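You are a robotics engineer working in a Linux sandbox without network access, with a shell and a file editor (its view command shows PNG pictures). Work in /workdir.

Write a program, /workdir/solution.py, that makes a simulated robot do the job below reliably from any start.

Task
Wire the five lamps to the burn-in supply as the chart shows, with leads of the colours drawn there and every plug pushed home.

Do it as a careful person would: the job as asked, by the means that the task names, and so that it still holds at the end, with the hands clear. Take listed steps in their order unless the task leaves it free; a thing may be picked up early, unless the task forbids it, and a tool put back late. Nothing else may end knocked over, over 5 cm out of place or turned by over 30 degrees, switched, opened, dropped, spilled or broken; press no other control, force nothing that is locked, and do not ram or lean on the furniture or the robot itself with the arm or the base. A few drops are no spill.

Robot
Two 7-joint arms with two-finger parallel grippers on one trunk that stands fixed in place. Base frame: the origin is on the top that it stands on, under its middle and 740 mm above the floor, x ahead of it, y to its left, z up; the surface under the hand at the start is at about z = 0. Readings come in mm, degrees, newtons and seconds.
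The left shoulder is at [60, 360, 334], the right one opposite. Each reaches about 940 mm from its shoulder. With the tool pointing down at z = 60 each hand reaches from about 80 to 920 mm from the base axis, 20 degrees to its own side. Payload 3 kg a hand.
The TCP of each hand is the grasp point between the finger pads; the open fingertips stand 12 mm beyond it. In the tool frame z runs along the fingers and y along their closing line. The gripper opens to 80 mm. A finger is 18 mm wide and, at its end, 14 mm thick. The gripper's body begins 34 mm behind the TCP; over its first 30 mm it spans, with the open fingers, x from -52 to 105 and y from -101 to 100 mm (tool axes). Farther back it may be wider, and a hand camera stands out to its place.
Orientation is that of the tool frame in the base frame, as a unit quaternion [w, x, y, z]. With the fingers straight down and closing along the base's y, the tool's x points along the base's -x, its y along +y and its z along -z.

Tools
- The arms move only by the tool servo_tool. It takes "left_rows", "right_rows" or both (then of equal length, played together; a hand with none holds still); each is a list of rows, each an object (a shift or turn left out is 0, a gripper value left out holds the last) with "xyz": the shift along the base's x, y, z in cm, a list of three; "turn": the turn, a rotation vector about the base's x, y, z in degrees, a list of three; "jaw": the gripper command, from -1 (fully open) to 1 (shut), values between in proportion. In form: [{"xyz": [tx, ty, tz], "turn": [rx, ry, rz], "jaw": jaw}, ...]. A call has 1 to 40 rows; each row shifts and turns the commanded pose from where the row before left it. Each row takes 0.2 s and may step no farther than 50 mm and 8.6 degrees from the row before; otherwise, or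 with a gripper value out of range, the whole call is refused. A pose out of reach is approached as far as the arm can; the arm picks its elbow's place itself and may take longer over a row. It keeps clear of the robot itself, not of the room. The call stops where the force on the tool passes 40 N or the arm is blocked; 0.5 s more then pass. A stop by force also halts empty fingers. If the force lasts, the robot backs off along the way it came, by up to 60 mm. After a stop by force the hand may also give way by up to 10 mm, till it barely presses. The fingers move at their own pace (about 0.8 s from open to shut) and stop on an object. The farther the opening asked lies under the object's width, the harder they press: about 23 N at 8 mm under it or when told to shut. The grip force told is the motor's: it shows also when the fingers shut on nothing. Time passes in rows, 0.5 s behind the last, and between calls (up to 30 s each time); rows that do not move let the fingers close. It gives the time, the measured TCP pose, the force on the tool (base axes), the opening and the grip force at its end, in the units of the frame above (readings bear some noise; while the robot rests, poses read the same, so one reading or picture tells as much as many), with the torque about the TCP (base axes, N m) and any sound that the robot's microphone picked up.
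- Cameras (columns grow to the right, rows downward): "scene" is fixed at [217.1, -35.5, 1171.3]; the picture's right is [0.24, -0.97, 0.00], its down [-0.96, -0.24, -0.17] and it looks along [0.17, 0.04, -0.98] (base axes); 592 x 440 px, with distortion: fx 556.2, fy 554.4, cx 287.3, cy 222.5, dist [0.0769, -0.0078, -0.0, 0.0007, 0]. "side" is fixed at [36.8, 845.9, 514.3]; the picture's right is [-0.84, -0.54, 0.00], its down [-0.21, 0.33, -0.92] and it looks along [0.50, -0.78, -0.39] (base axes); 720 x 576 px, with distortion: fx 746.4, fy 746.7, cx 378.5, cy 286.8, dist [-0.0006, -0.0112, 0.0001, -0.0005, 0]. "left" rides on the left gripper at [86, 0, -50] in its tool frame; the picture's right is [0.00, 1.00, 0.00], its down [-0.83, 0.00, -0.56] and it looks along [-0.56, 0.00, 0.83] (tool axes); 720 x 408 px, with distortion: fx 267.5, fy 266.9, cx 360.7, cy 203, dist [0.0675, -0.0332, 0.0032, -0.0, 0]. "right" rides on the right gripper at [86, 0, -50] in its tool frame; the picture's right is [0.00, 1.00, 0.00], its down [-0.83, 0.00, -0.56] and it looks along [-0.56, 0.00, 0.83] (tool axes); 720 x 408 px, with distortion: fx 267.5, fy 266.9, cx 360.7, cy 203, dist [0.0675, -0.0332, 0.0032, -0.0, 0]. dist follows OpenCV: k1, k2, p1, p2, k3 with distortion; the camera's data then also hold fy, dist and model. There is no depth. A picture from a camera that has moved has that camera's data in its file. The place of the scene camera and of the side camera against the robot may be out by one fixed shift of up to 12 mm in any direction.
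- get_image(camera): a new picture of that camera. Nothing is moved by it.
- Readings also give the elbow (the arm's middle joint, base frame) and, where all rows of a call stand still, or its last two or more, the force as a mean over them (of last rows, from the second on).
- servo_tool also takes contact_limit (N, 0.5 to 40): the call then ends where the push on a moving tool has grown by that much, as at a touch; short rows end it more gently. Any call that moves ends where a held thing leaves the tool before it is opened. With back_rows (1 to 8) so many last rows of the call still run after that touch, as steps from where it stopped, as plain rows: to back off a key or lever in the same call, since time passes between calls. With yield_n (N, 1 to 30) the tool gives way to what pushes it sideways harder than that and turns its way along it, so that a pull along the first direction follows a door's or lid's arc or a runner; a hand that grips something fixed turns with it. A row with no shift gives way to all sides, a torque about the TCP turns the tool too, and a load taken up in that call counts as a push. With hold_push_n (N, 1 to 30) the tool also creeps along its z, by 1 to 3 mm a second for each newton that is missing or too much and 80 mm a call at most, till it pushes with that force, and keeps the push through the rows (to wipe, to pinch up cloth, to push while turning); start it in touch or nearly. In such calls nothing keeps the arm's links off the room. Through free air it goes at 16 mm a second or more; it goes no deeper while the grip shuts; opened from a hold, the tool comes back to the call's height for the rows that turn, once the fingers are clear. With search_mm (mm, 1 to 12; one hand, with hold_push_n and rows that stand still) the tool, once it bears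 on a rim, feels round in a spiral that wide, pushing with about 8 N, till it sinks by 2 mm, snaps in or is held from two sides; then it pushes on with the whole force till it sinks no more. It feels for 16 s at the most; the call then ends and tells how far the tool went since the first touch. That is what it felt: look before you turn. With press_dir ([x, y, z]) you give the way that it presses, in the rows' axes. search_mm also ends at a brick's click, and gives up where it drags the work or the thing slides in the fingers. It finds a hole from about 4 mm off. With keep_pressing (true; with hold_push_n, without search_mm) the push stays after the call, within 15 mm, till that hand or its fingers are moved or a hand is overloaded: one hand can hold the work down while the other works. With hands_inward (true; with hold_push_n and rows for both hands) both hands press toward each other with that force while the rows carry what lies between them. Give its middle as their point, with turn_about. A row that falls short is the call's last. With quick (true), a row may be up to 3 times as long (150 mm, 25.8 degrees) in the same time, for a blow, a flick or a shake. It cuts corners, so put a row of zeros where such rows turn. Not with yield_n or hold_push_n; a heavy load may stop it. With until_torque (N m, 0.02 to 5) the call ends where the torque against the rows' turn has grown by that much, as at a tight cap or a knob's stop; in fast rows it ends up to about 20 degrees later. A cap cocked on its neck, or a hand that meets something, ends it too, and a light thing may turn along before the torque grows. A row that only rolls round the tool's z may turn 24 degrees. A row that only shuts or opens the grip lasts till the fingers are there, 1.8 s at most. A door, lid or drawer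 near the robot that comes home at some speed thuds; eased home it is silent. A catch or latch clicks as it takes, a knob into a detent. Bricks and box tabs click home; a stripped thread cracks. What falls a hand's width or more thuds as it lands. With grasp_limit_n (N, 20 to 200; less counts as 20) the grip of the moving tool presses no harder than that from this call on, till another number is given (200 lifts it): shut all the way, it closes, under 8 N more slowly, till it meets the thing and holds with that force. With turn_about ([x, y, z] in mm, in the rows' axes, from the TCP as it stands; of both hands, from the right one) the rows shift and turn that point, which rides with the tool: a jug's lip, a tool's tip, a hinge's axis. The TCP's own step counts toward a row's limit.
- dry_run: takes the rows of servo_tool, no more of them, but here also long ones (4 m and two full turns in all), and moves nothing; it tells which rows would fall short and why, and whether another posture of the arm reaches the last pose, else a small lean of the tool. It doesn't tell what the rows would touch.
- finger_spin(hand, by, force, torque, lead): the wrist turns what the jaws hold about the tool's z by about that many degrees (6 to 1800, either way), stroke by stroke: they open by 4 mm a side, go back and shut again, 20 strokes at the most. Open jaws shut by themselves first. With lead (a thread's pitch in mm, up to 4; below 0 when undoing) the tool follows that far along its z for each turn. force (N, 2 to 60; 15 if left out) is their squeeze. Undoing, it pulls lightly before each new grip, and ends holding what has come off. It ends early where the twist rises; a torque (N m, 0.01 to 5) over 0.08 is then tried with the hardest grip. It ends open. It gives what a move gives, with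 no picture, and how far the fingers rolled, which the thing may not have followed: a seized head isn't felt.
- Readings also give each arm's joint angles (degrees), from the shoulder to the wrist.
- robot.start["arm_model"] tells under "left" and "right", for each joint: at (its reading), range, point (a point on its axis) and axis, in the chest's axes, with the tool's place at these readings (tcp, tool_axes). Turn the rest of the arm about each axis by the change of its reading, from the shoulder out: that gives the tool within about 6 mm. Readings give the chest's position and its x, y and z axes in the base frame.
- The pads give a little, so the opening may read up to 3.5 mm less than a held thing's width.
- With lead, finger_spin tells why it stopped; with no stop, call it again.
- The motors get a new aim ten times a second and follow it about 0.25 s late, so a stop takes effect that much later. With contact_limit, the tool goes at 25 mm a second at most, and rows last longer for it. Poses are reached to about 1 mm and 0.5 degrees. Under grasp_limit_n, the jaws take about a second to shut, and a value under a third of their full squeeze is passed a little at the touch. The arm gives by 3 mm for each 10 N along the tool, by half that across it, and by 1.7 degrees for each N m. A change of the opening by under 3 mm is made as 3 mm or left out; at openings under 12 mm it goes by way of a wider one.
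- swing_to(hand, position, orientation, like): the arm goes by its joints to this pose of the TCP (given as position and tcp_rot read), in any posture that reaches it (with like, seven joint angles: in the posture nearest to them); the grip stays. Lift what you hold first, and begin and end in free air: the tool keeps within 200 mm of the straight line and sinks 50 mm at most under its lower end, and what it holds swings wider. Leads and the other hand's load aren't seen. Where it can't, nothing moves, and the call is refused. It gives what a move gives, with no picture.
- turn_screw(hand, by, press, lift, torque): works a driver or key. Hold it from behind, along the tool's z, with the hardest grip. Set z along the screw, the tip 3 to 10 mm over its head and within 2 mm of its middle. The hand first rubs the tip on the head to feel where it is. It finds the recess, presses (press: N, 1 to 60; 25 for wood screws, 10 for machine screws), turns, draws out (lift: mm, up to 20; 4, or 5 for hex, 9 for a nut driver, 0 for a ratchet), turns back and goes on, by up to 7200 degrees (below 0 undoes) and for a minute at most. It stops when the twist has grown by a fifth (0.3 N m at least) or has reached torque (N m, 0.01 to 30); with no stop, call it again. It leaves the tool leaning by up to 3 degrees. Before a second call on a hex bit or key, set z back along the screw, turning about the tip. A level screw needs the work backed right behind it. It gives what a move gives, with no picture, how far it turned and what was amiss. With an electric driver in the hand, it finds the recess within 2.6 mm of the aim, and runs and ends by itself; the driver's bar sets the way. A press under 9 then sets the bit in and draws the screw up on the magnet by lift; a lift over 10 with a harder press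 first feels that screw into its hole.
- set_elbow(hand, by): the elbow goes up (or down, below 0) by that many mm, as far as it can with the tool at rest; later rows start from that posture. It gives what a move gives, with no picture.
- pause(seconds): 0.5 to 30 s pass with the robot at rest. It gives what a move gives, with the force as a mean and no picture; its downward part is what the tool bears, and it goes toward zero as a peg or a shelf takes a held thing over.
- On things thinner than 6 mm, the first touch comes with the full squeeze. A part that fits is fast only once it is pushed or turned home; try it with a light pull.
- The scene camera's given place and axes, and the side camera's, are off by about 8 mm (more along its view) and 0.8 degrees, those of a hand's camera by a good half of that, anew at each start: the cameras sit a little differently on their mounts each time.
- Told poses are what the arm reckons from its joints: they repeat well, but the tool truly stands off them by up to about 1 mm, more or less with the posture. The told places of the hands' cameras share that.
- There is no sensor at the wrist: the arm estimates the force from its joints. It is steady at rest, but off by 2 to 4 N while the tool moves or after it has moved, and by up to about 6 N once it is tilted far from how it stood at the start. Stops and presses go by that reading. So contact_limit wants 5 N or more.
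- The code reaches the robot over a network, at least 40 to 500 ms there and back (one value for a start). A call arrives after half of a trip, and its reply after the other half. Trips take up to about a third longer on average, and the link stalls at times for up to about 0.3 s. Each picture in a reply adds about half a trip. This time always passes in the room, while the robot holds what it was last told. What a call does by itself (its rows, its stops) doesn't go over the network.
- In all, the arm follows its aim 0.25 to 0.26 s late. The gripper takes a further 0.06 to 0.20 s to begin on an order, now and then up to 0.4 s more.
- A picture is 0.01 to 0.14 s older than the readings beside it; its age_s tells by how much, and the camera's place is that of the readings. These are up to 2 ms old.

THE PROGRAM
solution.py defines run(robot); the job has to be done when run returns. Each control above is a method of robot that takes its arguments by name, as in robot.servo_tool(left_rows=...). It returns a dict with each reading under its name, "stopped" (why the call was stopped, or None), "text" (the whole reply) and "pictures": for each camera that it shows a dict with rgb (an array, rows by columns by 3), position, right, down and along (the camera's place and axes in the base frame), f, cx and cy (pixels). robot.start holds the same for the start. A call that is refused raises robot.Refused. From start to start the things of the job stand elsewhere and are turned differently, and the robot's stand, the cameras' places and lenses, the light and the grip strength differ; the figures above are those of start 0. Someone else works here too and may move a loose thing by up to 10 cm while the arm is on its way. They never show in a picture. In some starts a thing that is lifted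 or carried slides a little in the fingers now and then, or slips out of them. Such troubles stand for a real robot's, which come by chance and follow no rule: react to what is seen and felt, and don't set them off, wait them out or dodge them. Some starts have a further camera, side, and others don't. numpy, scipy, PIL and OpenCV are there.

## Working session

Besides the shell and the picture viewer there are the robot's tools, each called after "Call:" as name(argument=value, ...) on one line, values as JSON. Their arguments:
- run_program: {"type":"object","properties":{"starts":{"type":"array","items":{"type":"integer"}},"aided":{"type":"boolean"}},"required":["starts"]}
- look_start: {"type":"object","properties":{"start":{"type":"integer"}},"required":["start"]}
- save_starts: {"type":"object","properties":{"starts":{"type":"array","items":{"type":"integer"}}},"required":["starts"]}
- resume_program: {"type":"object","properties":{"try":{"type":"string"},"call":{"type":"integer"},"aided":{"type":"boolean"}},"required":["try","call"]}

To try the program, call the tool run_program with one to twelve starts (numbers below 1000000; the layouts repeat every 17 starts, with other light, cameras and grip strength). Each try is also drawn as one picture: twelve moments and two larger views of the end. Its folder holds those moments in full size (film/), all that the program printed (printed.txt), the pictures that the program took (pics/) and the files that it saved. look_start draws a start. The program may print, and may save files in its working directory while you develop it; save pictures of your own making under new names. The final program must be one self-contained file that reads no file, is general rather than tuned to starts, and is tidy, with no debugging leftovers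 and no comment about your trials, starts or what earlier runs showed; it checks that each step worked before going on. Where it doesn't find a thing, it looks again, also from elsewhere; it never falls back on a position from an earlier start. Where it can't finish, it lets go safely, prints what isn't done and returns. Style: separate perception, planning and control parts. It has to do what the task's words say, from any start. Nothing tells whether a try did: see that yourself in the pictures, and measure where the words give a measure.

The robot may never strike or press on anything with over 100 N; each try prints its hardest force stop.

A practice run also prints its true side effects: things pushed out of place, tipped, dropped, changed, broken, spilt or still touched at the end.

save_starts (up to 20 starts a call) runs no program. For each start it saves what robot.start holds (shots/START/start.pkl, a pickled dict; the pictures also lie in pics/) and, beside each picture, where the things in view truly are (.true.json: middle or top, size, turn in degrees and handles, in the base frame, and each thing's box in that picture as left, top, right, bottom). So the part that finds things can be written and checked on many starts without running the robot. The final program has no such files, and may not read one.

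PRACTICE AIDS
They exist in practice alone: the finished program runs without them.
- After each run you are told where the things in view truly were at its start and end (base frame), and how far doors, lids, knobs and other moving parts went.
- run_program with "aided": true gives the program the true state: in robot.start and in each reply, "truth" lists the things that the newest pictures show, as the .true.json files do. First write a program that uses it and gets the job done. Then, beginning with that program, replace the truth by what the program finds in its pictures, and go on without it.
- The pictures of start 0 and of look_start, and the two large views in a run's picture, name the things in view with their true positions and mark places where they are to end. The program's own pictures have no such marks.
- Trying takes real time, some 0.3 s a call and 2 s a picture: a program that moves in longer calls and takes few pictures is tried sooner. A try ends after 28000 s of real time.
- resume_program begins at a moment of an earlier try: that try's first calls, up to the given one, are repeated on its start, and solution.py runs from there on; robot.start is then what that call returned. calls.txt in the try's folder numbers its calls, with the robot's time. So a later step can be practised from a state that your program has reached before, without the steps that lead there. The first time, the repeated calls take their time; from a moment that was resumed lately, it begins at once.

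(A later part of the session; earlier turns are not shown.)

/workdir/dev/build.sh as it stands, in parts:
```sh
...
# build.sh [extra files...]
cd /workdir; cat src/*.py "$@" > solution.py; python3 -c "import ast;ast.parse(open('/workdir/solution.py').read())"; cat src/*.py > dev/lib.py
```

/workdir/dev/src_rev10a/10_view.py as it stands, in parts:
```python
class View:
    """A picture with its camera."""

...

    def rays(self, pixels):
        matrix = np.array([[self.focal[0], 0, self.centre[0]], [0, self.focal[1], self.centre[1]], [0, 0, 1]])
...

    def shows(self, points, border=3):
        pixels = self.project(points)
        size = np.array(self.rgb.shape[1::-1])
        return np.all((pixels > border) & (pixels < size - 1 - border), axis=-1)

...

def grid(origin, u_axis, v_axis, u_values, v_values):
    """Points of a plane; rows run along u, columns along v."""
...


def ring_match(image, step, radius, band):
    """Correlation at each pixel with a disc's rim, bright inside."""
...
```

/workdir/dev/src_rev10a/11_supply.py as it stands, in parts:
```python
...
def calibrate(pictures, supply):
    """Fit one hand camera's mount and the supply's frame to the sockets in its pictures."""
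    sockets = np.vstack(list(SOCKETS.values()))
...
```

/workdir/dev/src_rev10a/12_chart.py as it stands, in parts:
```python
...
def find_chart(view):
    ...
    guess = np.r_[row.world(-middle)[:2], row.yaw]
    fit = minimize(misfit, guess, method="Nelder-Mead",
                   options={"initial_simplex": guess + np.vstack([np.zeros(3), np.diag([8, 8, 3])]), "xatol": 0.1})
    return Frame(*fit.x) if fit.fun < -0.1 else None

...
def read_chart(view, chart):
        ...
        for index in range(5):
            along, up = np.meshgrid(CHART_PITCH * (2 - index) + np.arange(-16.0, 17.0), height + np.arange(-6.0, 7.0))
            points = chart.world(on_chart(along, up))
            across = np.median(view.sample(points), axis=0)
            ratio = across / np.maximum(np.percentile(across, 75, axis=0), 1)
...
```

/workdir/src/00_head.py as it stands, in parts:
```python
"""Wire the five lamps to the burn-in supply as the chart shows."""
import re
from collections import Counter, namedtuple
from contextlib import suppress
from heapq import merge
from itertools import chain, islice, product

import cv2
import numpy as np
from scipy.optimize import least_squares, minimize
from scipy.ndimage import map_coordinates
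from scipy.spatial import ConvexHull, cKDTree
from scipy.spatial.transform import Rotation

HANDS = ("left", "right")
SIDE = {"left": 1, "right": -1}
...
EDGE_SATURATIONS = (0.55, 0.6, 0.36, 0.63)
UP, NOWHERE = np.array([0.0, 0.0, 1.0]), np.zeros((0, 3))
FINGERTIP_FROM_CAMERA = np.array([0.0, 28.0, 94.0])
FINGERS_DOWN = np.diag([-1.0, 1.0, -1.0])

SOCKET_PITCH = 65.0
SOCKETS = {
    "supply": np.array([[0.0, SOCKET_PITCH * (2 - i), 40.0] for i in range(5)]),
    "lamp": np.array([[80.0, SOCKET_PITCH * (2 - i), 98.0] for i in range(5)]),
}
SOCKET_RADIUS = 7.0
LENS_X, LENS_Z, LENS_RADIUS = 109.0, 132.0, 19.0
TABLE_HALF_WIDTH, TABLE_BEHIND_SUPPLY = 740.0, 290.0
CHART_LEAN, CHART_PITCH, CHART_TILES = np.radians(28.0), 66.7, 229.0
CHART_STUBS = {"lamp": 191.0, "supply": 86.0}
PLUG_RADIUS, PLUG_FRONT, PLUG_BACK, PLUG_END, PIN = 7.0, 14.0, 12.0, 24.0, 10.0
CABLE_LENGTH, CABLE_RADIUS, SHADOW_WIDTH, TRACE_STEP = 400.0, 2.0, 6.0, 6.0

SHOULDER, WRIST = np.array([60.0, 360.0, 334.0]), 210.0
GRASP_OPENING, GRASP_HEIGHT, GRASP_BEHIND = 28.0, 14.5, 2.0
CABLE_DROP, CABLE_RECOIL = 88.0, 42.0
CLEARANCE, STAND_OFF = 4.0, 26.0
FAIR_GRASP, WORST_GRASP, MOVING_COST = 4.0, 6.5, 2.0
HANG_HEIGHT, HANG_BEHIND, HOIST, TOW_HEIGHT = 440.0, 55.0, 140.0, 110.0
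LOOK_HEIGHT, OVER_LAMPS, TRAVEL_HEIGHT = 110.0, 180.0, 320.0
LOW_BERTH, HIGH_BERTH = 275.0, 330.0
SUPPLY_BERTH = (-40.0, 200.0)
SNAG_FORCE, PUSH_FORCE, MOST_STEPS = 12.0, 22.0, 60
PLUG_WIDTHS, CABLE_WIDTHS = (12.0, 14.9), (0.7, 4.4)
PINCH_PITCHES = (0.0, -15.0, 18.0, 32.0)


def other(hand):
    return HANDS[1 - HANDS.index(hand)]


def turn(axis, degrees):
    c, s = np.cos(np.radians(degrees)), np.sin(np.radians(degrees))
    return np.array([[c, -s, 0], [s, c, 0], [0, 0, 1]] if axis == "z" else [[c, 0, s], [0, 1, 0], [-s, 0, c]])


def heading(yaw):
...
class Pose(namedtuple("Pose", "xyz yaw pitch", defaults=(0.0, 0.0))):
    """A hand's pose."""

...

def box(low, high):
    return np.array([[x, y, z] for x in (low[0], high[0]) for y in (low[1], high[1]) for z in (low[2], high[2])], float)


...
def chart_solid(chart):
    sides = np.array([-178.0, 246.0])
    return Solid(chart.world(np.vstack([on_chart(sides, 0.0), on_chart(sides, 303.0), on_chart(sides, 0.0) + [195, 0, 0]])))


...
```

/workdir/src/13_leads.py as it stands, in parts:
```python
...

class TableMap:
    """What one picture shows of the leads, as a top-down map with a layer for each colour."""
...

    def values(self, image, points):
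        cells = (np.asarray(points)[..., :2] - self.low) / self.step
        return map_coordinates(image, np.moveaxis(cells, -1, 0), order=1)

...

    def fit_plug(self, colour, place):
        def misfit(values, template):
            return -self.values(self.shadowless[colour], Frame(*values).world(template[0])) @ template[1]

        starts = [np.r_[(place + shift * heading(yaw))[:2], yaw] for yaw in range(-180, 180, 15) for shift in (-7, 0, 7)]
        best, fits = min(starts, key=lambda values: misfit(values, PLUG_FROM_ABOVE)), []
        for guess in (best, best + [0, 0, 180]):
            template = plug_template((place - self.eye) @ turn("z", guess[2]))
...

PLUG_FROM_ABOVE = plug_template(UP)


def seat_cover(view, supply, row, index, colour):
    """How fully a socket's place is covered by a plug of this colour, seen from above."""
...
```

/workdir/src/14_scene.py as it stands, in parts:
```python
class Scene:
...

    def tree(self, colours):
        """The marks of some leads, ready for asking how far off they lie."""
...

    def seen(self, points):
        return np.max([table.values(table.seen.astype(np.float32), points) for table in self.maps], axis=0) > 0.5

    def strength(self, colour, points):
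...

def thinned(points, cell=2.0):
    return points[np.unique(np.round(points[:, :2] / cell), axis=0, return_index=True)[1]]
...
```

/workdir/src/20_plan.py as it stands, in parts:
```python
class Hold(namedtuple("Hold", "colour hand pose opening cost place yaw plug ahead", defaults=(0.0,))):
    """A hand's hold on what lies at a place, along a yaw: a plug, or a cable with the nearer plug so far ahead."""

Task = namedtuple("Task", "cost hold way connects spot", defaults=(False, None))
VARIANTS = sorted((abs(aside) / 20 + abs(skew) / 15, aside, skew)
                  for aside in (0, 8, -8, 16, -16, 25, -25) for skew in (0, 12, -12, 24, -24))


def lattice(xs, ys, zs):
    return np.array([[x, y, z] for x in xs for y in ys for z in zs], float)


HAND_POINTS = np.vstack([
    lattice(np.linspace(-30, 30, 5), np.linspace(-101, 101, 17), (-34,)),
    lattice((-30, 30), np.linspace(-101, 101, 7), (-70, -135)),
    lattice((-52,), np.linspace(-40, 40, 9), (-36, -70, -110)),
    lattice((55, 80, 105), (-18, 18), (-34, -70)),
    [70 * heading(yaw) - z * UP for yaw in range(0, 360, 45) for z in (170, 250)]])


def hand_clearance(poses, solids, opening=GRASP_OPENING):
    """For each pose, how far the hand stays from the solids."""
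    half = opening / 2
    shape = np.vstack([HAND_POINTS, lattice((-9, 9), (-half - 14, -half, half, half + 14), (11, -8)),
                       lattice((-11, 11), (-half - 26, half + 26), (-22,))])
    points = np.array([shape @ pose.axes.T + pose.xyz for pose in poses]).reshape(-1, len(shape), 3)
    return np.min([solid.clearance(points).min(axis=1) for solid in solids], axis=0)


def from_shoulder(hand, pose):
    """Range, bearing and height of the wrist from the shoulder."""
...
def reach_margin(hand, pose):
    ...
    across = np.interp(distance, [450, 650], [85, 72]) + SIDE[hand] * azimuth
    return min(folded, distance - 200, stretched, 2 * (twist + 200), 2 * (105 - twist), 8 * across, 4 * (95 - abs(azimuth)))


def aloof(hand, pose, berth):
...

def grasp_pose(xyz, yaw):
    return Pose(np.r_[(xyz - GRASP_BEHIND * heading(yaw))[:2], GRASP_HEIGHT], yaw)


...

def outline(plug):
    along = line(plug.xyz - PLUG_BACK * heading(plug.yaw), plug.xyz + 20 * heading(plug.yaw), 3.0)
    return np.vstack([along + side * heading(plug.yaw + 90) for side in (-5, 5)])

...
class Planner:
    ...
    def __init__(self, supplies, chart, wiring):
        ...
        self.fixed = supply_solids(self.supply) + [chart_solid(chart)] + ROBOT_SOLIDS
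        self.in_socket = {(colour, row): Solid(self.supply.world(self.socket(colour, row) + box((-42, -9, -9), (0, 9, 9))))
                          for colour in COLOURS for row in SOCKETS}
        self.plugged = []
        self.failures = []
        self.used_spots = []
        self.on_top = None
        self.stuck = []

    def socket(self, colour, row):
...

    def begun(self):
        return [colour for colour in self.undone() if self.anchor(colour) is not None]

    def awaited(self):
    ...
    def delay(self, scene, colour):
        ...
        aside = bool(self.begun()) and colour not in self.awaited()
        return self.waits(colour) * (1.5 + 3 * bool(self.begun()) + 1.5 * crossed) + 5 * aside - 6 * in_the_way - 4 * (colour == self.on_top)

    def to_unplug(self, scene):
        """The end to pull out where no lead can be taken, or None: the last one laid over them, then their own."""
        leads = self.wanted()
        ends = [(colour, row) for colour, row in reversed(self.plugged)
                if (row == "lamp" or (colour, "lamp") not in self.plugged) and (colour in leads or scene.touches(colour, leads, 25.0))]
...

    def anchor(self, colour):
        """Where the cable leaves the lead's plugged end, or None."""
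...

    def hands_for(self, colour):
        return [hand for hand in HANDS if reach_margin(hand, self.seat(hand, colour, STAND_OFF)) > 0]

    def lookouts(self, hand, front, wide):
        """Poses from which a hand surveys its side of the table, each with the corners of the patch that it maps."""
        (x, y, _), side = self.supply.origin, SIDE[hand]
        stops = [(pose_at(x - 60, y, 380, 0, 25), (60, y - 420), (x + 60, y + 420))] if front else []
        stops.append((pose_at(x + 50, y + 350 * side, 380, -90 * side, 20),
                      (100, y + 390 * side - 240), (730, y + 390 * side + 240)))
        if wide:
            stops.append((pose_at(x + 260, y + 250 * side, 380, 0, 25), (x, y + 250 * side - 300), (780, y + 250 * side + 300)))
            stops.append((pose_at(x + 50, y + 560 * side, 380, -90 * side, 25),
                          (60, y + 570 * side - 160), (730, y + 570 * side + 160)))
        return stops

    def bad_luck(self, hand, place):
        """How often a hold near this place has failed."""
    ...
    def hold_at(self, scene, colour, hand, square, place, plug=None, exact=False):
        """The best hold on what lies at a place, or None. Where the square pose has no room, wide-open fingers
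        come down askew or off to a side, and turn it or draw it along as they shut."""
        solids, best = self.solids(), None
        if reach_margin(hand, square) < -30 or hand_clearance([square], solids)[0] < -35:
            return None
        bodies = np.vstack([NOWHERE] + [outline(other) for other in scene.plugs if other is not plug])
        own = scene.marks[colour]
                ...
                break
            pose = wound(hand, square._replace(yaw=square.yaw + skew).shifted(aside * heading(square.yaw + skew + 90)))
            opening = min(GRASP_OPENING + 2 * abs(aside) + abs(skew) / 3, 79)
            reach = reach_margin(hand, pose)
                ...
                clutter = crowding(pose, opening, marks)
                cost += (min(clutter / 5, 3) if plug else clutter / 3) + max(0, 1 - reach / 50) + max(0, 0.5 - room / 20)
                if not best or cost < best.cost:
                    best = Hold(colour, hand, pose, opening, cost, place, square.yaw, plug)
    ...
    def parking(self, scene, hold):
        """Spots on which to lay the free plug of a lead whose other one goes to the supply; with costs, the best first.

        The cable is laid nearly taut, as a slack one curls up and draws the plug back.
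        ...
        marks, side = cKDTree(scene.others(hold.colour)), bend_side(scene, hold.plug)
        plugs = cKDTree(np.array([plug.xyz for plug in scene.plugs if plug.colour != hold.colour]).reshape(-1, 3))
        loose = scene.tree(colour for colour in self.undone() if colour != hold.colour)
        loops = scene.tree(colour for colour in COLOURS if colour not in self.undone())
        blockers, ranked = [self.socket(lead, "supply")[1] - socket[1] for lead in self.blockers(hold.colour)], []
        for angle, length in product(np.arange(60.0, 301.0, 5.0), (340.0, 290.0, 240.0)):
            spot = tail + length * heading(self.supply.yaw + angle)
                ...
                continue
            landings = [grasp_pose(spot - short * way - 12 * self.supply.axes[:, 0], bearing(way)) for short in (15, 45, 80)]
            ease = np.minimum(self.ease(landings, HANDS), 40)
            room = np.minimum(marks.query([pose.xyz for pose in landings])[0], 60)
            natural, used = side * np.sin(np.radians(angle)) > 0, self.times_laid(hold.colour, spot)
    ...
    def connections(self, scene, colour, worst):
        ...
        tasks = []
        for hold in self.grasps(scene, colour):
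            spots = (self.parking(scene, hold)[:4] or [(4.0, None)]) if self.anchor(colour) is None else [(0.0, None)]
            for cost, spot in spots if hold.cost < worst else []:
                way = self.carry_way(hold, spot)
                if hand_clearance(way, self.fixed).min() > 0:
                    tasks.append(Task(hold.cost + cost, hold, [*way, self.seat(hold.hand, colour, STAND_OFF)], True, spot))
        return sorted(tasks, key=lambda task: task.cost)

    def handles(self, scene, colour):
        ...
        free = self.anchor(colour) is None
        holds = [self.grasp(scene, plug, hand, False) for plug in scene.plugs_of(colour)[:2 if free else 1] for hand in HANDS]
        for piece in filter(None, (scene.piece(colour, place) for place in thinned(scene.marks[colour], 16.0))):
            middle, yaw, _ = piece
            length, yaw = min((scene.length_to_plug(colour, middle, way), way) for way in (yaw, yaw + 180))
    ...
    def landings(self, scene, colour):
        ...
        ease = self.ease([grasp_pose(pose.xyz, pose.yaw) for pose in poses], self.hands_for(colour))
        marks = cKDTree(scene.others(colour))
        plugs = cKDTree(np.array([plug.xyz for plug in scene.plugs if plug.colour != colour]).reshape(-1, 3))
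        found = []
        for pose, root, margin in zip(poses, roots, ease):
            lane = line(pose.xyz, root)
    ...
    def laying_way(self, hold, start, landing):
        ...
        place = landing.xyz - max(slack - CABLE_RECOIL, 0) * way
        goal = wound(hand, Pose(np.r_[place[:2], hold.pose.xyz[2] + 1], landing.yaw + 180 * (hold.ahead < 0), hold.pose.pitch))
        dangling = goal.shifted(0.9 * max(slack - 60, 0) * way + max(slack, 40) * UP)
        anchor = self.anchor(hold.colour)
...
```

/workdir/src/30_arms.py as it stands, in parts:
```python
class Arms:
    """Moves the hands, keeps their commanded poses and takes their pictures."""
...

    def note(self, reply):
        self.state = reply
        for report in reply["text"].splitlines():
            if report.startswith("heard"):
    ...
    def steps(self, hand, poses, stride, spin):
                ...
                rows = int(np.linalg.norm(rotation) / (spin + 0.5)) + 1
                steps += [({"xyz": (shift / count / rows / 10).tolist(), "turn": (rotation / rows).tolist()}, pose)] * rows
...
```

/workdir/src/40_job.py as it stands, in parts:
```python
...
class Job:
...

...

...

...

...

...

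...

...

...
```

```bash
cd /workdir/dev; python3 mm.py 037_start135:7,8,9,10 037_start120:8,9,10,11,12; grep -n '#27[2-9] ' ../runs/037_start120/log.txt | cut -c1-110
```

```text
322:  #272 image left shot53
324:  #273 servo l t=1064 p=[173.6, -51.1, 31.6] F=[-0.2, 0.9, -0.6] w=28.3 j=[35, 26, 31, 146, -48, 18, -123]
325:  #274 servo l t=1066 p=[173.4, -51.2, 20.0] F=[-1.3, 2.5, -0.2] w=28.3 j=[37, 28, 28, 144, -50, 17, -121]
327:  #275 servo l t=1069 p=[173.3, -51.9, 16.4] F=[1.3, 0.4, 1.0] w=28.1 j=[37, 28, 28, 144, -51, 16, -120] s
328:  #276 servo l t=1070 p=[173.2, -51.9, 17.6] F=[1.6, 0.0, -1.5] w=28.3 j=[37, 28, 28, 144, -51, 16, -120]
329:  #277 servo l t=1073 p=[173.2, -52.0, 17.6] F=[1.5, -0.1, -1.5] w=13.7 j=[37, 28, 28, 144, -51, 16, -120]
330:  #278 servo l t=1089 p=[416.4, -179.6, 165.1] F=[-0.8, 0.4, -2.7] w=6.1 j=[47, 29, 11, 105, -6, 47, 60]
334:  #279 servo l t=1094 p=[416.2, -180.3, 88.2] F=[-0.2, 0.2, 1.9] w=5.8 j=[48, 36, 9, 105, -8, 40, 61] stop
```

View /workdir/v/a.png

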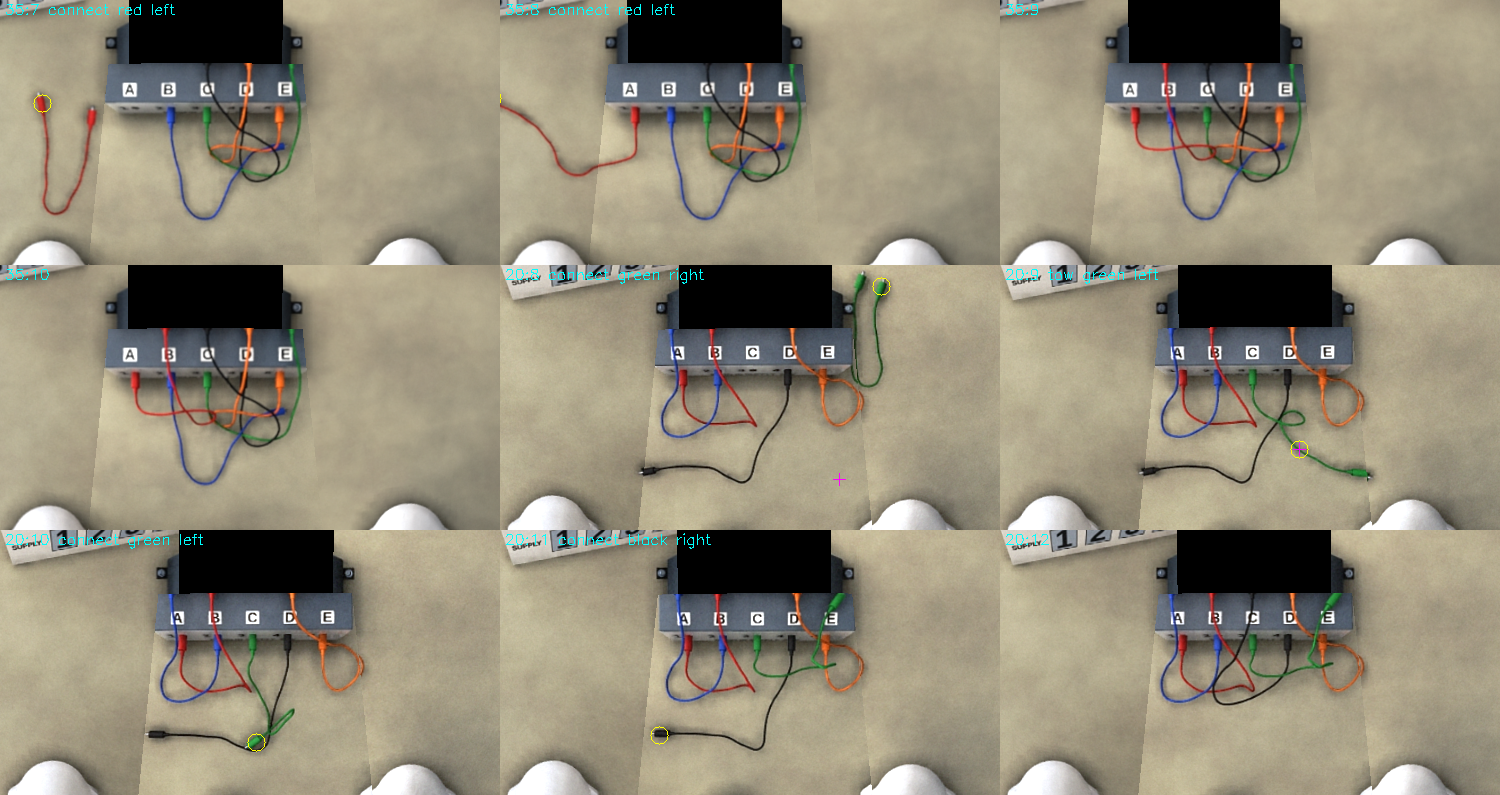

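```bash
cd /workdir; python3 - <<'E'
exec(open('/workdir/dev/ed.py').read())
J='40_job.py'
sub(J,'''        return self.holds(hold)

    def holds(self, hold):
        low, high = PLUG_WIDTHS if hold.plug else CABLE_WIDTHS
        return low < self.arms.opening(hold.hand) < high
''','''        return self.holds(hold) and arms.opening(hand) < (PLUG_WIDTHS if hold.plug else CABLE_WIDTHS)[1]

    def holds(self, hold):
        """Whether the plug or the cable is still between the fingers."""
        return self.arms.opening(hold.hand) > (PLUG_WIDTHS if hold.plug else CABLE_WIDTHS)[0]
''')
sub(J,'''        if not way:
            return False
        end =''','''        if not way:
            return False
        if not self.holds(hold):
            hold = hold._replace(plug=None)
        end =''')
sub(J,'''        A cable is let go while it still hangs: pressed down, it springs up and hooks onto a finger.
''','''        A cable, or a plug that has slid down to its tail, is let go while it still hangs: pressed down,
        it springs up and hooks onto a finger.
''')
E
sed -n '/def shut_on/,/def holds/p' src/40_job.py; awk 'length>120{print FILENAME": "FNR": "length}' src/*.py | wc -l; python3 -m pyflakes --version; python3 -m pycodestyle --version; python3 -m black --version
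```

```text
    def shut_on(self, hold):
        """Lower the fingers round a hold and shut them; for a cable, which may arch, also higher up.

        Tells whether they hold what they should.
        """
        arms, hand = self.arms, hold.hand
        if arms.move(hand, hold.pose.shifted(65 * UP), hold.pose.shifted(18 * UP), opening=hold.opening, stride=25):
            self.touch_down(hand, hold.pose if hold.plug else hold.pose.shifted(-3.5 * UP))
            arms.shut(hand)
        for _ in range(3):
            if not hold.plug and arms.opening(hand) < CABLE_WIDTHS[0]:
                arms.move(hand, opening=hold.opening, rest=3)
                arms.move(hand, arms.aim[hand].shifted(16 * UP))
                arms.shut(hand)
        return self.holds(hold) and arms.opening(hand) < (PLUG_WIDTHS if hold.plug else CABLE_WIDTHS)[1]

    def holds(self, hold):
18
python3.13: No module named pyflakes
python3.13: No module named pycodestyle
python3.13: No module named black
```

```bash
cd /workdir; rm -rf dev/src_rev10b; cp -r src dev/src_rev10b; python3 - <<'E'
exec(open('/workdir/dev/ed.py').read())
def header(title): return '# ' + '-' * 118 + '\n# ' + title + '\n# ' + '-' * 118 + '\n\n'
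H='00_head.py'
cut(H,'"""Wire the five','import re','''"""Wire the five lamps to the burn-in supply as the chart shows.

The chart is read and the supply is located with the hands' cameras. Then, over and over, the table is mapped, a plug
is chosen, grasped after a second look from close by, and pressed into its socket till it is heard to snap in.
A lead whose plugs cannot be grasped is first laid out afresh. At the end all ten plugs are checked.

Lengths are in mm, angles in degrees and forces in newtons, in the robot's base frame unless said otherwise.
"""
''')
sub(H,'from scipy.optimize import least_squares, minimize\nfrom scipy.ndimage import map_coordinates\n','from scipy.ndimage import map_coordinates\nfrom scipy.optimize import least_squares, minimize\n')
cut(H,'HANDS = (','def other(hand)','''UP, NOWHERE = np.array([0.0, 0.0, 1.0]), np.zeros((0, 3))

# The robot.
HANDS = ("left", "right")
SIDE = {"left": 1, "right": -1}
SHOULDER, WRIST = np.array([60.0, 360.0, 334.0]), 210.0
FINGERS_DOWN = np.diag([-1.0, 1.0, -1.0])
FINGERTIP_FROM_CAMERA = np.array([0.0, 28.0, 94.0])

# The supply and its lamps, in its own frame: from the foot of its front face's middle, x into the face.
SOCKET_PITCH, SOCKET_RADIUS = 65.0, 7.0
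SOCKETS = {
    "supply": np.array([[0.0, SOCKET_PITCH * (2 - i), 40.0] for i in range(5)]),
    "lamp": np.array([[80.0, SOCKET_PITCH * (2 - i), 98.0] for i in range(5)]),
}
LENS_X, LENS_Z, LENS_RADIUS = 109.0, 132.0, 19.0
TABLE_HALF_WIDTH, TABLE_BEHIND_SUPPLY = 740.0, 290.0

# The chart: its lean, the pitch of its columns, and how far up its face the lamps' tiles and the lines' ends are.
CHART_LEAN, CHART_PITCH, CHART_TILES = np.radians(28.0), 66.7, 229.0
CHART_STUBS = {"lamp": 191.0, "supply": 86.0}

# The leads. Hues and saturations are relative to the background; a plug's lengths count from its body's middle.
COLOURS = ("red", "orange", "green", "blue", "black")
HUES = np.array([0.0, -28.0, -145.0, 103.0])
EDGE_SATURATIONS = (0.55, 0.6, 0.36, 0.63)
PLUG_RADIUS, PLUG_FRONT, PLUG_BACK, PLUG_END, PIN = 7.0, 14.0, 12.0, 24.0, 10.0
CABLE_LENGTH, CABLE_RADIUS, SHADOW_WIDTH, TRACE_STEP = 400.0, 2.0, 6.0, 6.0

# Holds: how the fingers are set, what they read with a plug or a cable between them, and what a hold may cost.
GRASP_OPENING, GRASP_HEIGHT, GRASP_BEHIND = 28.0, 14.5, 2.0
PINCH_PITCHES = (0.0, -15.0, 18.0, 32.0)
PLUG_WIDTHS, CABLE_WIDTHS = (12.0, 14.9), (0.7, 4.4)
FAIR_GRASP, WORST_GRASP, MOVING_COST = 4.0, 6.5, 2.0

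# Ways: their heights, and their distances from things, from the other arm's shoulder and from the supply.
LOOK_HEIGHT, TOW_HEIGHT, OVER_LAMPS, TRAVEL_HEIGHT = 110.0, 110.0, 180.0, 320.0
HANG_HEIGHT, HANG_BEHIND, HOIST = 440.0, 55.0, 140.0
CABLE_DROP, CABLE_RECOIL = 88.0, 42.0
CLEARANCE, STAND_OFF = 4.0, 26.0
LOW_BERTH, HIGH_BERTH, SUPPLY_BERTH = 275.0, 330.0, (-40.0, 200.0)

SNAG_FORCE, PUSH_FORCE = 12.0, 22.0
MOST_STEPS = 60


'''+header('Geometry'))
sub(H,'def turn(axis, degrees):\n','def turn(axis, degrees):\n    """The matrix of a turn about "y" or "z"."""\n')
sub(H,'"""A hand\'s pose."""','"""A hand\'s pose. With no yaw and pitch, the fingers point down and close along y."""')
sub(H,'def box(low, high):\n    return np.array([[x, y, z] for x in (low[0], high[0]) for y in (low[1], high[1]) for z in (low[2], high[2])], float)\n',
'''def lattice(xs, ys, zs):
    return np.array(list(product(xs, ys, zs)), float)


def box(low, high):
    return lattice(*zip(low, high))


def line(start, end, pitch=12.0):
    return np.linspace(start, end, int(np.linalg.norm(end - start) / pitch) + 2)


def grid(origin, u_axis, v_axis, u_values, v_values):
    """Points of a plane; rows run along u, columns along v."""
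    return (np.asarray(origin, float) + np.asarray(u_values)[:, None, None] * u_axis
            + np.asarray(v_values)[None, :, None] * v_axis)


def thinned(points, cell=2.0):
    """One of the points for each cell of the table."""
    return points[np.unique(np.round(points[:, :2] / cell), axis=0, return_index=True)[1]]
''')
sub(H,'''    return Solid(chart.world(np.vstack([on_chart(sides, 0.0), on_chart(sides, 303.0), on_chart(sides, 0.0) + [195, 0, 0]])))
''','''    foot, top = on_chart(sides, 0.0), on_chart(sides, 303.0)
    return Solid(chart.world(np.vstack([foot, top, foot + [195, 0, 0]])))
''')
V='10_view.py'
cut(V,'def grid(','def ring_match(','')
sub(V,'class View:\n    """A picture with its camera."""',header('Perception')+'class View:\n    """A picture with its camera, whose told place is corrected by the mount: a shift and a rotation vector."""')
cut(V,'    def rays(','    def shows(','')
sub(V,'    def shows(self, points, border=3):\n','    def shows(self, points, border=3):\n        """Which of the points lie within the picture."""\n')
sub('11_supply.py','"""Fit one hand camera\'s mount and the supply\'s frame to the sockets in its pictures."""','"""A hand camera\'s mount and the supply\'s frame, fitted to the sockets in its pictures; or None."""')
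sub('12_chart.py','''    fit = minimize(misfit, guess, method="Nelder-Mead",
                   options={"initial_simplex": guess + np.vstack([np.zeros(3), np.diag([8, 8, 3])]), "xatol": 0.1})
''','''    simplex = guess + np.vstack([np.zeros(3), np.diag([8, 8, 3])])
    fit = minimize(misfit, guess, method="Nelder-Mead", options={"initial_simplex": simplex, "xatol": 0.1})
''')
sub('12_chart.py','''            along, up = np.meshgrid(CHART_PITCH * (2 - index) + np.arange(-16.0, 17.0), height + np.arange(-6.0, 7.0))
            points = chart.world(on_chart(along, up))
''','''            along, up = np.meshgrid(np.arange(-16.0, 17.0), np.arange(-6.0, 7.0))
            points = chart.world(on_chart(CHART_PITCH * (2 - index) + along, height + up))
''')
L='13_leads.py'
sub(L,'''PLUG_FROM_ABOVE = plug_template(UP)


''','')
sub(L,'class TableMap:','PLUG_FROM_ABOVE = plug_template(UP)\n\n\nclass TableMap:')
sub(L,'    def values(self, image, points):\n','    def values(self, image, points):\n        """What one of the map\'s images holds at the points."""\n')
sub(L,'    def fit_plug(self, colour, place):\n','    def fit_plug(self, colour, place):\n        """The plug whose outline best fits what shows round a place."""\n')
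sub(L,'''        starts = [np.r_[(place + shift * heading(yaw))[:2], yaw] for yaw in range(-180, 180, 15) for shift in (-7, 0, 7)]
''','''        starts = [np.r_[(place + shift * heading(yaw))[:2], yaw]
                  for yaw in range(-180, 180, 15) for shift in (-7, 0, 7)]
''')
S='14_scene.py'
cut(S,'def thinned(',None,'')
sub(S,'    def seen(self, points):\n','    def seen(self, points):\n        """Which of the points show in some map."""\n')
P='20_plan.py'
sub(P,'class Hold(',header('Planning')+'class Hold(')
sub(P,'''Task = namedtuple("Task", "cost hold way connects spot", defaults=(False, None))
''','''class Task(namedtuple("Task", "cost hold way connects spot", defaults=(False, None))):
    """A hold and a way to carry it: to the table, or to a socket, laying the lead's other plug on a spot."""


''')
cut(P,'def lattice(','HAND_POINTS','')
sub(P,'(0, 12, -12, 24, -24))\n\n\nHAND_POINTS','(0, 12, -12, 24, -24))\nHAND_POINTS')
sub(P,'''    return min(folded, distance - 200, stretched, 2 * (twist + 200), 2 * (105 - twist), 8 * across, 4 * (95 - abs(azimuth)))
''','''    return min(folded, distance - 200, stretched, 2 * (twist + 200), 2 * (105 - twist), 8 * across,
               4 * (95 - abs(azimuth)))
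''')
sub(P,'def grasp_pose(xyz, yaw):\n','def grasp_pose(xyz, yaw):\n    """The pose in which the fingers stand round a plug that lies at a place."""\n')
sub(P,'def outline(plug):\n','def outline(plug):\n    """Points along both sides of a plug."""\n')
sub(P,'''        self.in_socket = {(colour, row): Solid(self.supply.world(self.socket(colour, row) + box((-42, -9, -9), (0, 9, 9))))
                          for colour in COLOURS for row in SOCKETS}
        self.plugged = []
        self.failures = []
        self.used_spots = []
        self.on_top = None
        self.stuck = []
''','''        self.in_socket = {end: Solid(self.supply.world(self.socket(*end) + box((-42, -9, -9), (0, 9, 9))))
                          for end in product(COLOURS, SOCKETS)}
        self.plugged = []       # the ends that are home, as (colour, row), in the order they went in
        self.failures = []      # the holds that went wrong
        self.used_spots = []    # where leads were laid, as (colour, place)
        self.on_top = None      # the lead that was moved last
        self.stuck = []         # the leads that are being freed
''')
sub(P,'    def begun(self):\n','    def begun(self):\n        """The leads that have one end plugged in."""\n')
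sub(P,'''        return self.waits(colour) * (1.5 + 3 * bool(self.begun()) + 1.5 * crossed) + 5 * aside - 6 * in_the_way - 4 * (colour == self.on_top)
''','''        waiting = self.waits(colour) * (1.5 + 3 * bool(self.begun()) + 1.5 * crossed)
        return waiting + 5 * aside - 6 * in_the_way - 4 * (colour == self.on_top)
''')
cut(P,'        leads = self.wanted()\n        ends =','    def anchor(','''        def reluctance(end):
            hold = self.seated_hold(*end)
            return self.bad_luck(hold.hand, hold.place), hold.colour not in self.stuck

        leads = self.wanted()
        ends = [(colour, row) for colour, row in reversed(self.plugged)
                if (row == "lamp" or (colour, "lamp") not in self.plugged)
                and (colour in leads or scene.touches(colour, leads, 25.0))]
        return min(ends, key=reluctance, default=None)

''')
sub(P,'    def hands_for(self, colour):\n','    def hands_for(self, colour):\n        """The hands that reach the lead\'s next socket."""\n')
cut(P,'        (x, y, _), side = self.supply.origin','    def bad_luck(','''        (x, y, _), side = self.supply.origin, SIDE[hand]
        stops = [(pose_at(x - 60, y, 380, 0, 25), (60, x + 60), 0, 420)] if front else []
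        stops.append((pose_at(x + 50, y + 350 * side, 380, -90 * side, 20), (100, 730), 390, 240))
        if wide:
            stops.append((pose_at(x + 260, y + 250 * side, 380, 0, 25), (x, 780), 250, 300))
            stops.append((pose_at(x + 50, y + 560 * side, 380, -90 * side, 25), (60, 730), 570, 160))
        return [(pose, (near, y + out * side - half), (far, y + out * side + half))
                for pose, (near, far), out, half in stops]

''')
sub(P,'''        """The best hold on what lies at a place, or None. Where the square pose has no room, wide-open fingers
        come down askew or off to a side, and turn it or draw it along as they shut."""
''','''        """The best hold on what lies at a place, or None.

        Where the square pose has no room, wide-open fingers come down askew or off to a side, and turn it or draw it
        along as they shut.
        """
''')
sub(P,'''        bodies = np.vstack([NOWHERE] + [outline(other) for other in scene.plugs if other is not plug])''','''        bodies = np.vstack([NOWHERE] + [outline(neighbour) for neighbour in scene.plugs if neighbour is not plug])''')
sub(P,'''            pose = wound(hand, square._replace(yaw=square.yaw + skew).shifted(aside * heading(square.yaw + skew + 90)))
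''','''            yaw = square.yaw + skew
            pose = wound(hand, square._replace(yaw=yaw).shifted(aside * heading(yaw + 90)))
''')
sub(P,'''                cost += (min(clutter / 5, 3) if plug else clutter / 3) + max(0, 1 - reach / 50) + max(0, 0.5 - room / 20)
''','''                cost += min(clutter / 5, 3) if plug else clutter / 3
                cost += max(0, 1 - reach / 50) + max(0, 0.5 - room / 20)
''')
sub(P,'''        """Spots on which to lay the free plug of a lead whose other one goes to the supply; with costs, the best first.
''','''        """Costs and spots for the free plug of a lead whose other one goes to the supply, the best first.
''')
sub(P,'''        plugs = cKDTree(np.array([plug.xyz for plug in scene.plugs if plug.colour != hold.colour]).reshape(-1, 3))
''','''        plugs = scene.other_plugs(hold.colour)
''')
sub(P,'''        marks = cKDTree(scene.others(colour))
        plugs = cKDTree(np.array([plug.xyz for plug in scene.plugs if plug.colour != colour]).reshape(-1, 3))
        found = []
''','''        marks, plugs, found = cKDTree(scene.others(colour)), scene.other_plugs(colour), []
''')
sub(S,'    def tree(self, colours):','''    def other_plugs(self, colour):
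        """The places of the other leads' plugs, ready for asking how far off they lie."""
        return cKDTree(np.vstack([NOWHERE] + [plug.xyz for plug in self.plugs if plug.colour != colour]))

    def tree(self, colours):''')
sub(P,'''        blockers, ranked = [self.socket(lead, "supply")[1] - socket[1] for lead in self.blockers(hold.colour)], []
''','''        blockers = [self.socket(lead, "supply")[1] - socket[1] for lead in self.blockers(hold.colour)]
        ranked = []
''')
sub(P,'''            landings = [grasp_pose(spot - short * way - 12 * self.supply.axes[:, 0], bearing(way)) for short in (15, 45, 80)]
''','''            landings = [grasp_pose(spot - short * way - 12 * self.supply.axes[:, 0], bearing(way))
                        for short in (15, 45, 80)]
''')
sub(P,'''        for hold in self.grasps(scene, colour):
            spots = (self.parking(scene, hold)[:4] or [(4.0, None)]) if self.anchor(colour) is None else [(0.0, None)]
            for cost, spot in spots if hold.cost < worst else []:
                way = self.carry_way(hold, spot)
                if hand_clearance(way, self.fixed).min() > 0:
                    tasks.append(Task(hold.cost + cost, hold, [*way, self.seat(hold.hand, colour, STAND_OFF)], True, spot))
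''','''        for hold in (hold for hold in self.grasps(scene, colour) if hold.cost < worst):
            spots = (self.parking(scene, hold)[:4] or [(4.0, None)]) if self.anchor(colour) is None else [(0.0, None)]
            for cost, spot in spots:
                way, seat = self.carry_way(hold, spot), self.seat(hold.hand, colour, STAND_OFF)
                if hand_clearance(way, self.fixed).min() > 0:
                    tasks.append(Task(hold.cost + cost, hold, [*way, seat], True, spot))
''')
sub(P,'''        holds = [self.grasp(scene, plug, hand, False) for plug in scene.plugs_of(colour)[:2 if free else 1] for hand in HANDS]
''','''        holds = [self.grasp(scene, plug, hand, False)
                 for plug in scene.plugs_of(colour)[:2 if free else 1] for hand in HANDS]
''')
sub(P,'''        goal = wound(hand, Pose(np.r_[place[:2], hold.pose.xyz[2] + 1], landing.yaw + 180 * (hold.ahead < 0), hold.pose.pitch))
''','''        yaw = landing.yaw + 180 * (hold.ahead < 0)
        goal = wound(hand, pose_at(*place[:2], hold.pose.xyz[2] + 1, yaw, hold.pose.pitch))
''')
A='30_arms.py'
sub(A,'class Arms:',header('Control')+'class Arms:')
sub(A,'    def note(self, reply):\n','    def note(self, reply):\n        """Keep a reply\'s readings, and count the plugs that were heard to snap in or pop out."""\n')
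sub(A,'''                steps += [({"xyz": (shift / count / rows / 10).tolist(), "turn": (rotation / rows).tolist()}, pose)] * rows
''','''                row = {"xyz": (shift / count / rows / 10).tolist(), "turn": (rotation / rows).tolist()}
                steps += [(row, pose)] * rows
''')
sub(A,'''            goal = batch[-1][1]
            if self.state["stopped"] or any(words in self.state["text"] for words in ("out of reach", "is now the measured")):
''','''            goal, text = batch[-1][1], self.state["text"]
            if self.state["stopped"] or "out of reach" in text or "is now the measured" in text:
''')
sub(A,'"""Raise the open hand, upright, and roll it to both sides, so that a cable that lies over a finger slides off."""','"""Raise the open hand upright and roll it to both sides, so that a cable lying over a finger slides off."""')
J='40_job.py'
sub(J,'    def calibrate(self, hand, supply):\n','    def calibrate(self, hand, supply):\n        """Picture the sockets from several sides. Gives the camera\'s mount and the supply\'s frame for this hand."""\n')
sub(J,'    def touch_down(self, hand, pose):\n','    def touch_down(self, hand, pose):\n        """Go down to a pose gently, and stay just short of what the fingers meet on the way."""\n')
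cut(J,'        for pitch in (0, -7','    def regrip(','''        for pitch in (0, -7, -14, -21, 0, 7):
            if arms.heard["snap"] == snaps:
                start = arms.aim[hand]
                swing = start._replace(pitch=pitch).axes @ start.axes.T
                tilted = Pose(mouth + swing @ (start.xyz - mouth), start.yaw, pitch)
                arms.press(hand, axis, PUSH_FORCE, tilted, spin=1.5, rest=4)

''')
sub(J,'''        """Take a plug that sticks halfway, or has slid back in the fingers, anew and farther back, and press it."""
''','''        """Take a plug that sticks halfway, or has slid back in the fingers, anew and farther back, and press it.

        The way back is gone twice: the first time takes up what the arm has given under the push.
        """
''')
sub(J,'"""Lay a plug that is held before its socket down on the table. Where it is caught, try to put it in instead."""','"""Lay a plug that is held before its socket on the table. Where it is caught, try to put it in instead."""')
sub(J,'''            if not (self.carry(hold, retraced([start, *way], self.arms.position(hold.hand))) and self.plug_in(hold)):
''','''            back = retraced([start, *way], self.arms.position(hold.hand))
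            if not (self.carry(hold, back) and self.plug_in(hold)):
''')
sub(J,'"""Open the fingers at a socket; where they had got down and shut on nothing, its plug is out. Tells whether it is."""','"""Take the hand away from a socket. Tells whether its fingers had found it empty."""')
sub(J,'"""Check all plugs, and press the lamps\' ones once more: a tug on a cable can ease them out without a sound."""','"""Check all plugs, and press the lamps\' ones once more, as a tug can ease them out without a sound."""')
sub(J,'    def withdraw(self):\n','    def withdraw(self):\n        """Put down what is still held and take both hands clear."""\n')
E
awk 'length>120{print FILENAME": "FNR": "$0}' src/*.py; dev/build.sh; tail -c 200 src/14_scene.py | cat -A | tail -4; python3 - <<'E'
import ast,re,builtins
s=open('/workdir/solution.py').read(); t=ast.parse(s)
names=[n.name for n in ast.walk(t) if isinstance(n,(ast.FunctionDef,ast.ClassDef))]+[x.id for n in t.body if isinstance(n,ast.Assign) for tt in n.targets for x in ast.walk(tt) if isinstance(x,ast.Name)]+[a.asname or a.name for n in t.body if isinstance(n,(ast.Import,ast.ImportFrom)) for a in n.names]
print('unused',[n for n in set(names) if len(re.findall(r'\b'+n+r'\b',s))<2])
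print(re.findall(r'\n\n\n\n.{0,30}',s)); print(len(s.split('\n')))
for m in re.finditer(r'[^\n]\n\n?(def|class) \w+',s): print('spacing',m.group(0)[-30:].replace('\n','|'))
E
```

```text
        thick = np.max([table.values(table.thick[colour], path) for table in self.maps], axis=0) > 0.74$
        return thick.argmax() * TRACE_STEP + PLUG_RADIUS if thick.any() else np.inf$
$
$
unused []
[]
1595
spacing -||def other
spacing -||class View
spacing -||class Hold
spacing -||class Arms
```

```bash
cd /workdir; python3 - <<'E'
import re,glob
for f in glob.glob('/workdir/src/*.py'):
    s=open(f).read(); s2=re.sub(r'(-{118}\n)\n(def|class)',r'\1\n\n\2',s)
    if s2!=s: open(f,'w').write(s2)
E
dev/build.sh dev/debug.py; cd dev; python3 t13.py 037_start135:7 2>&1 | tail -5
```

```text
037_start135 7 {'red': 0.0}
   0.7 red left [393.1 376.   14.5] yaw 13 p 0.0 op 28.0 cost 1.0 ahead 0 skew 0 -> [424.5 508.5   7. ]
   4.5
```

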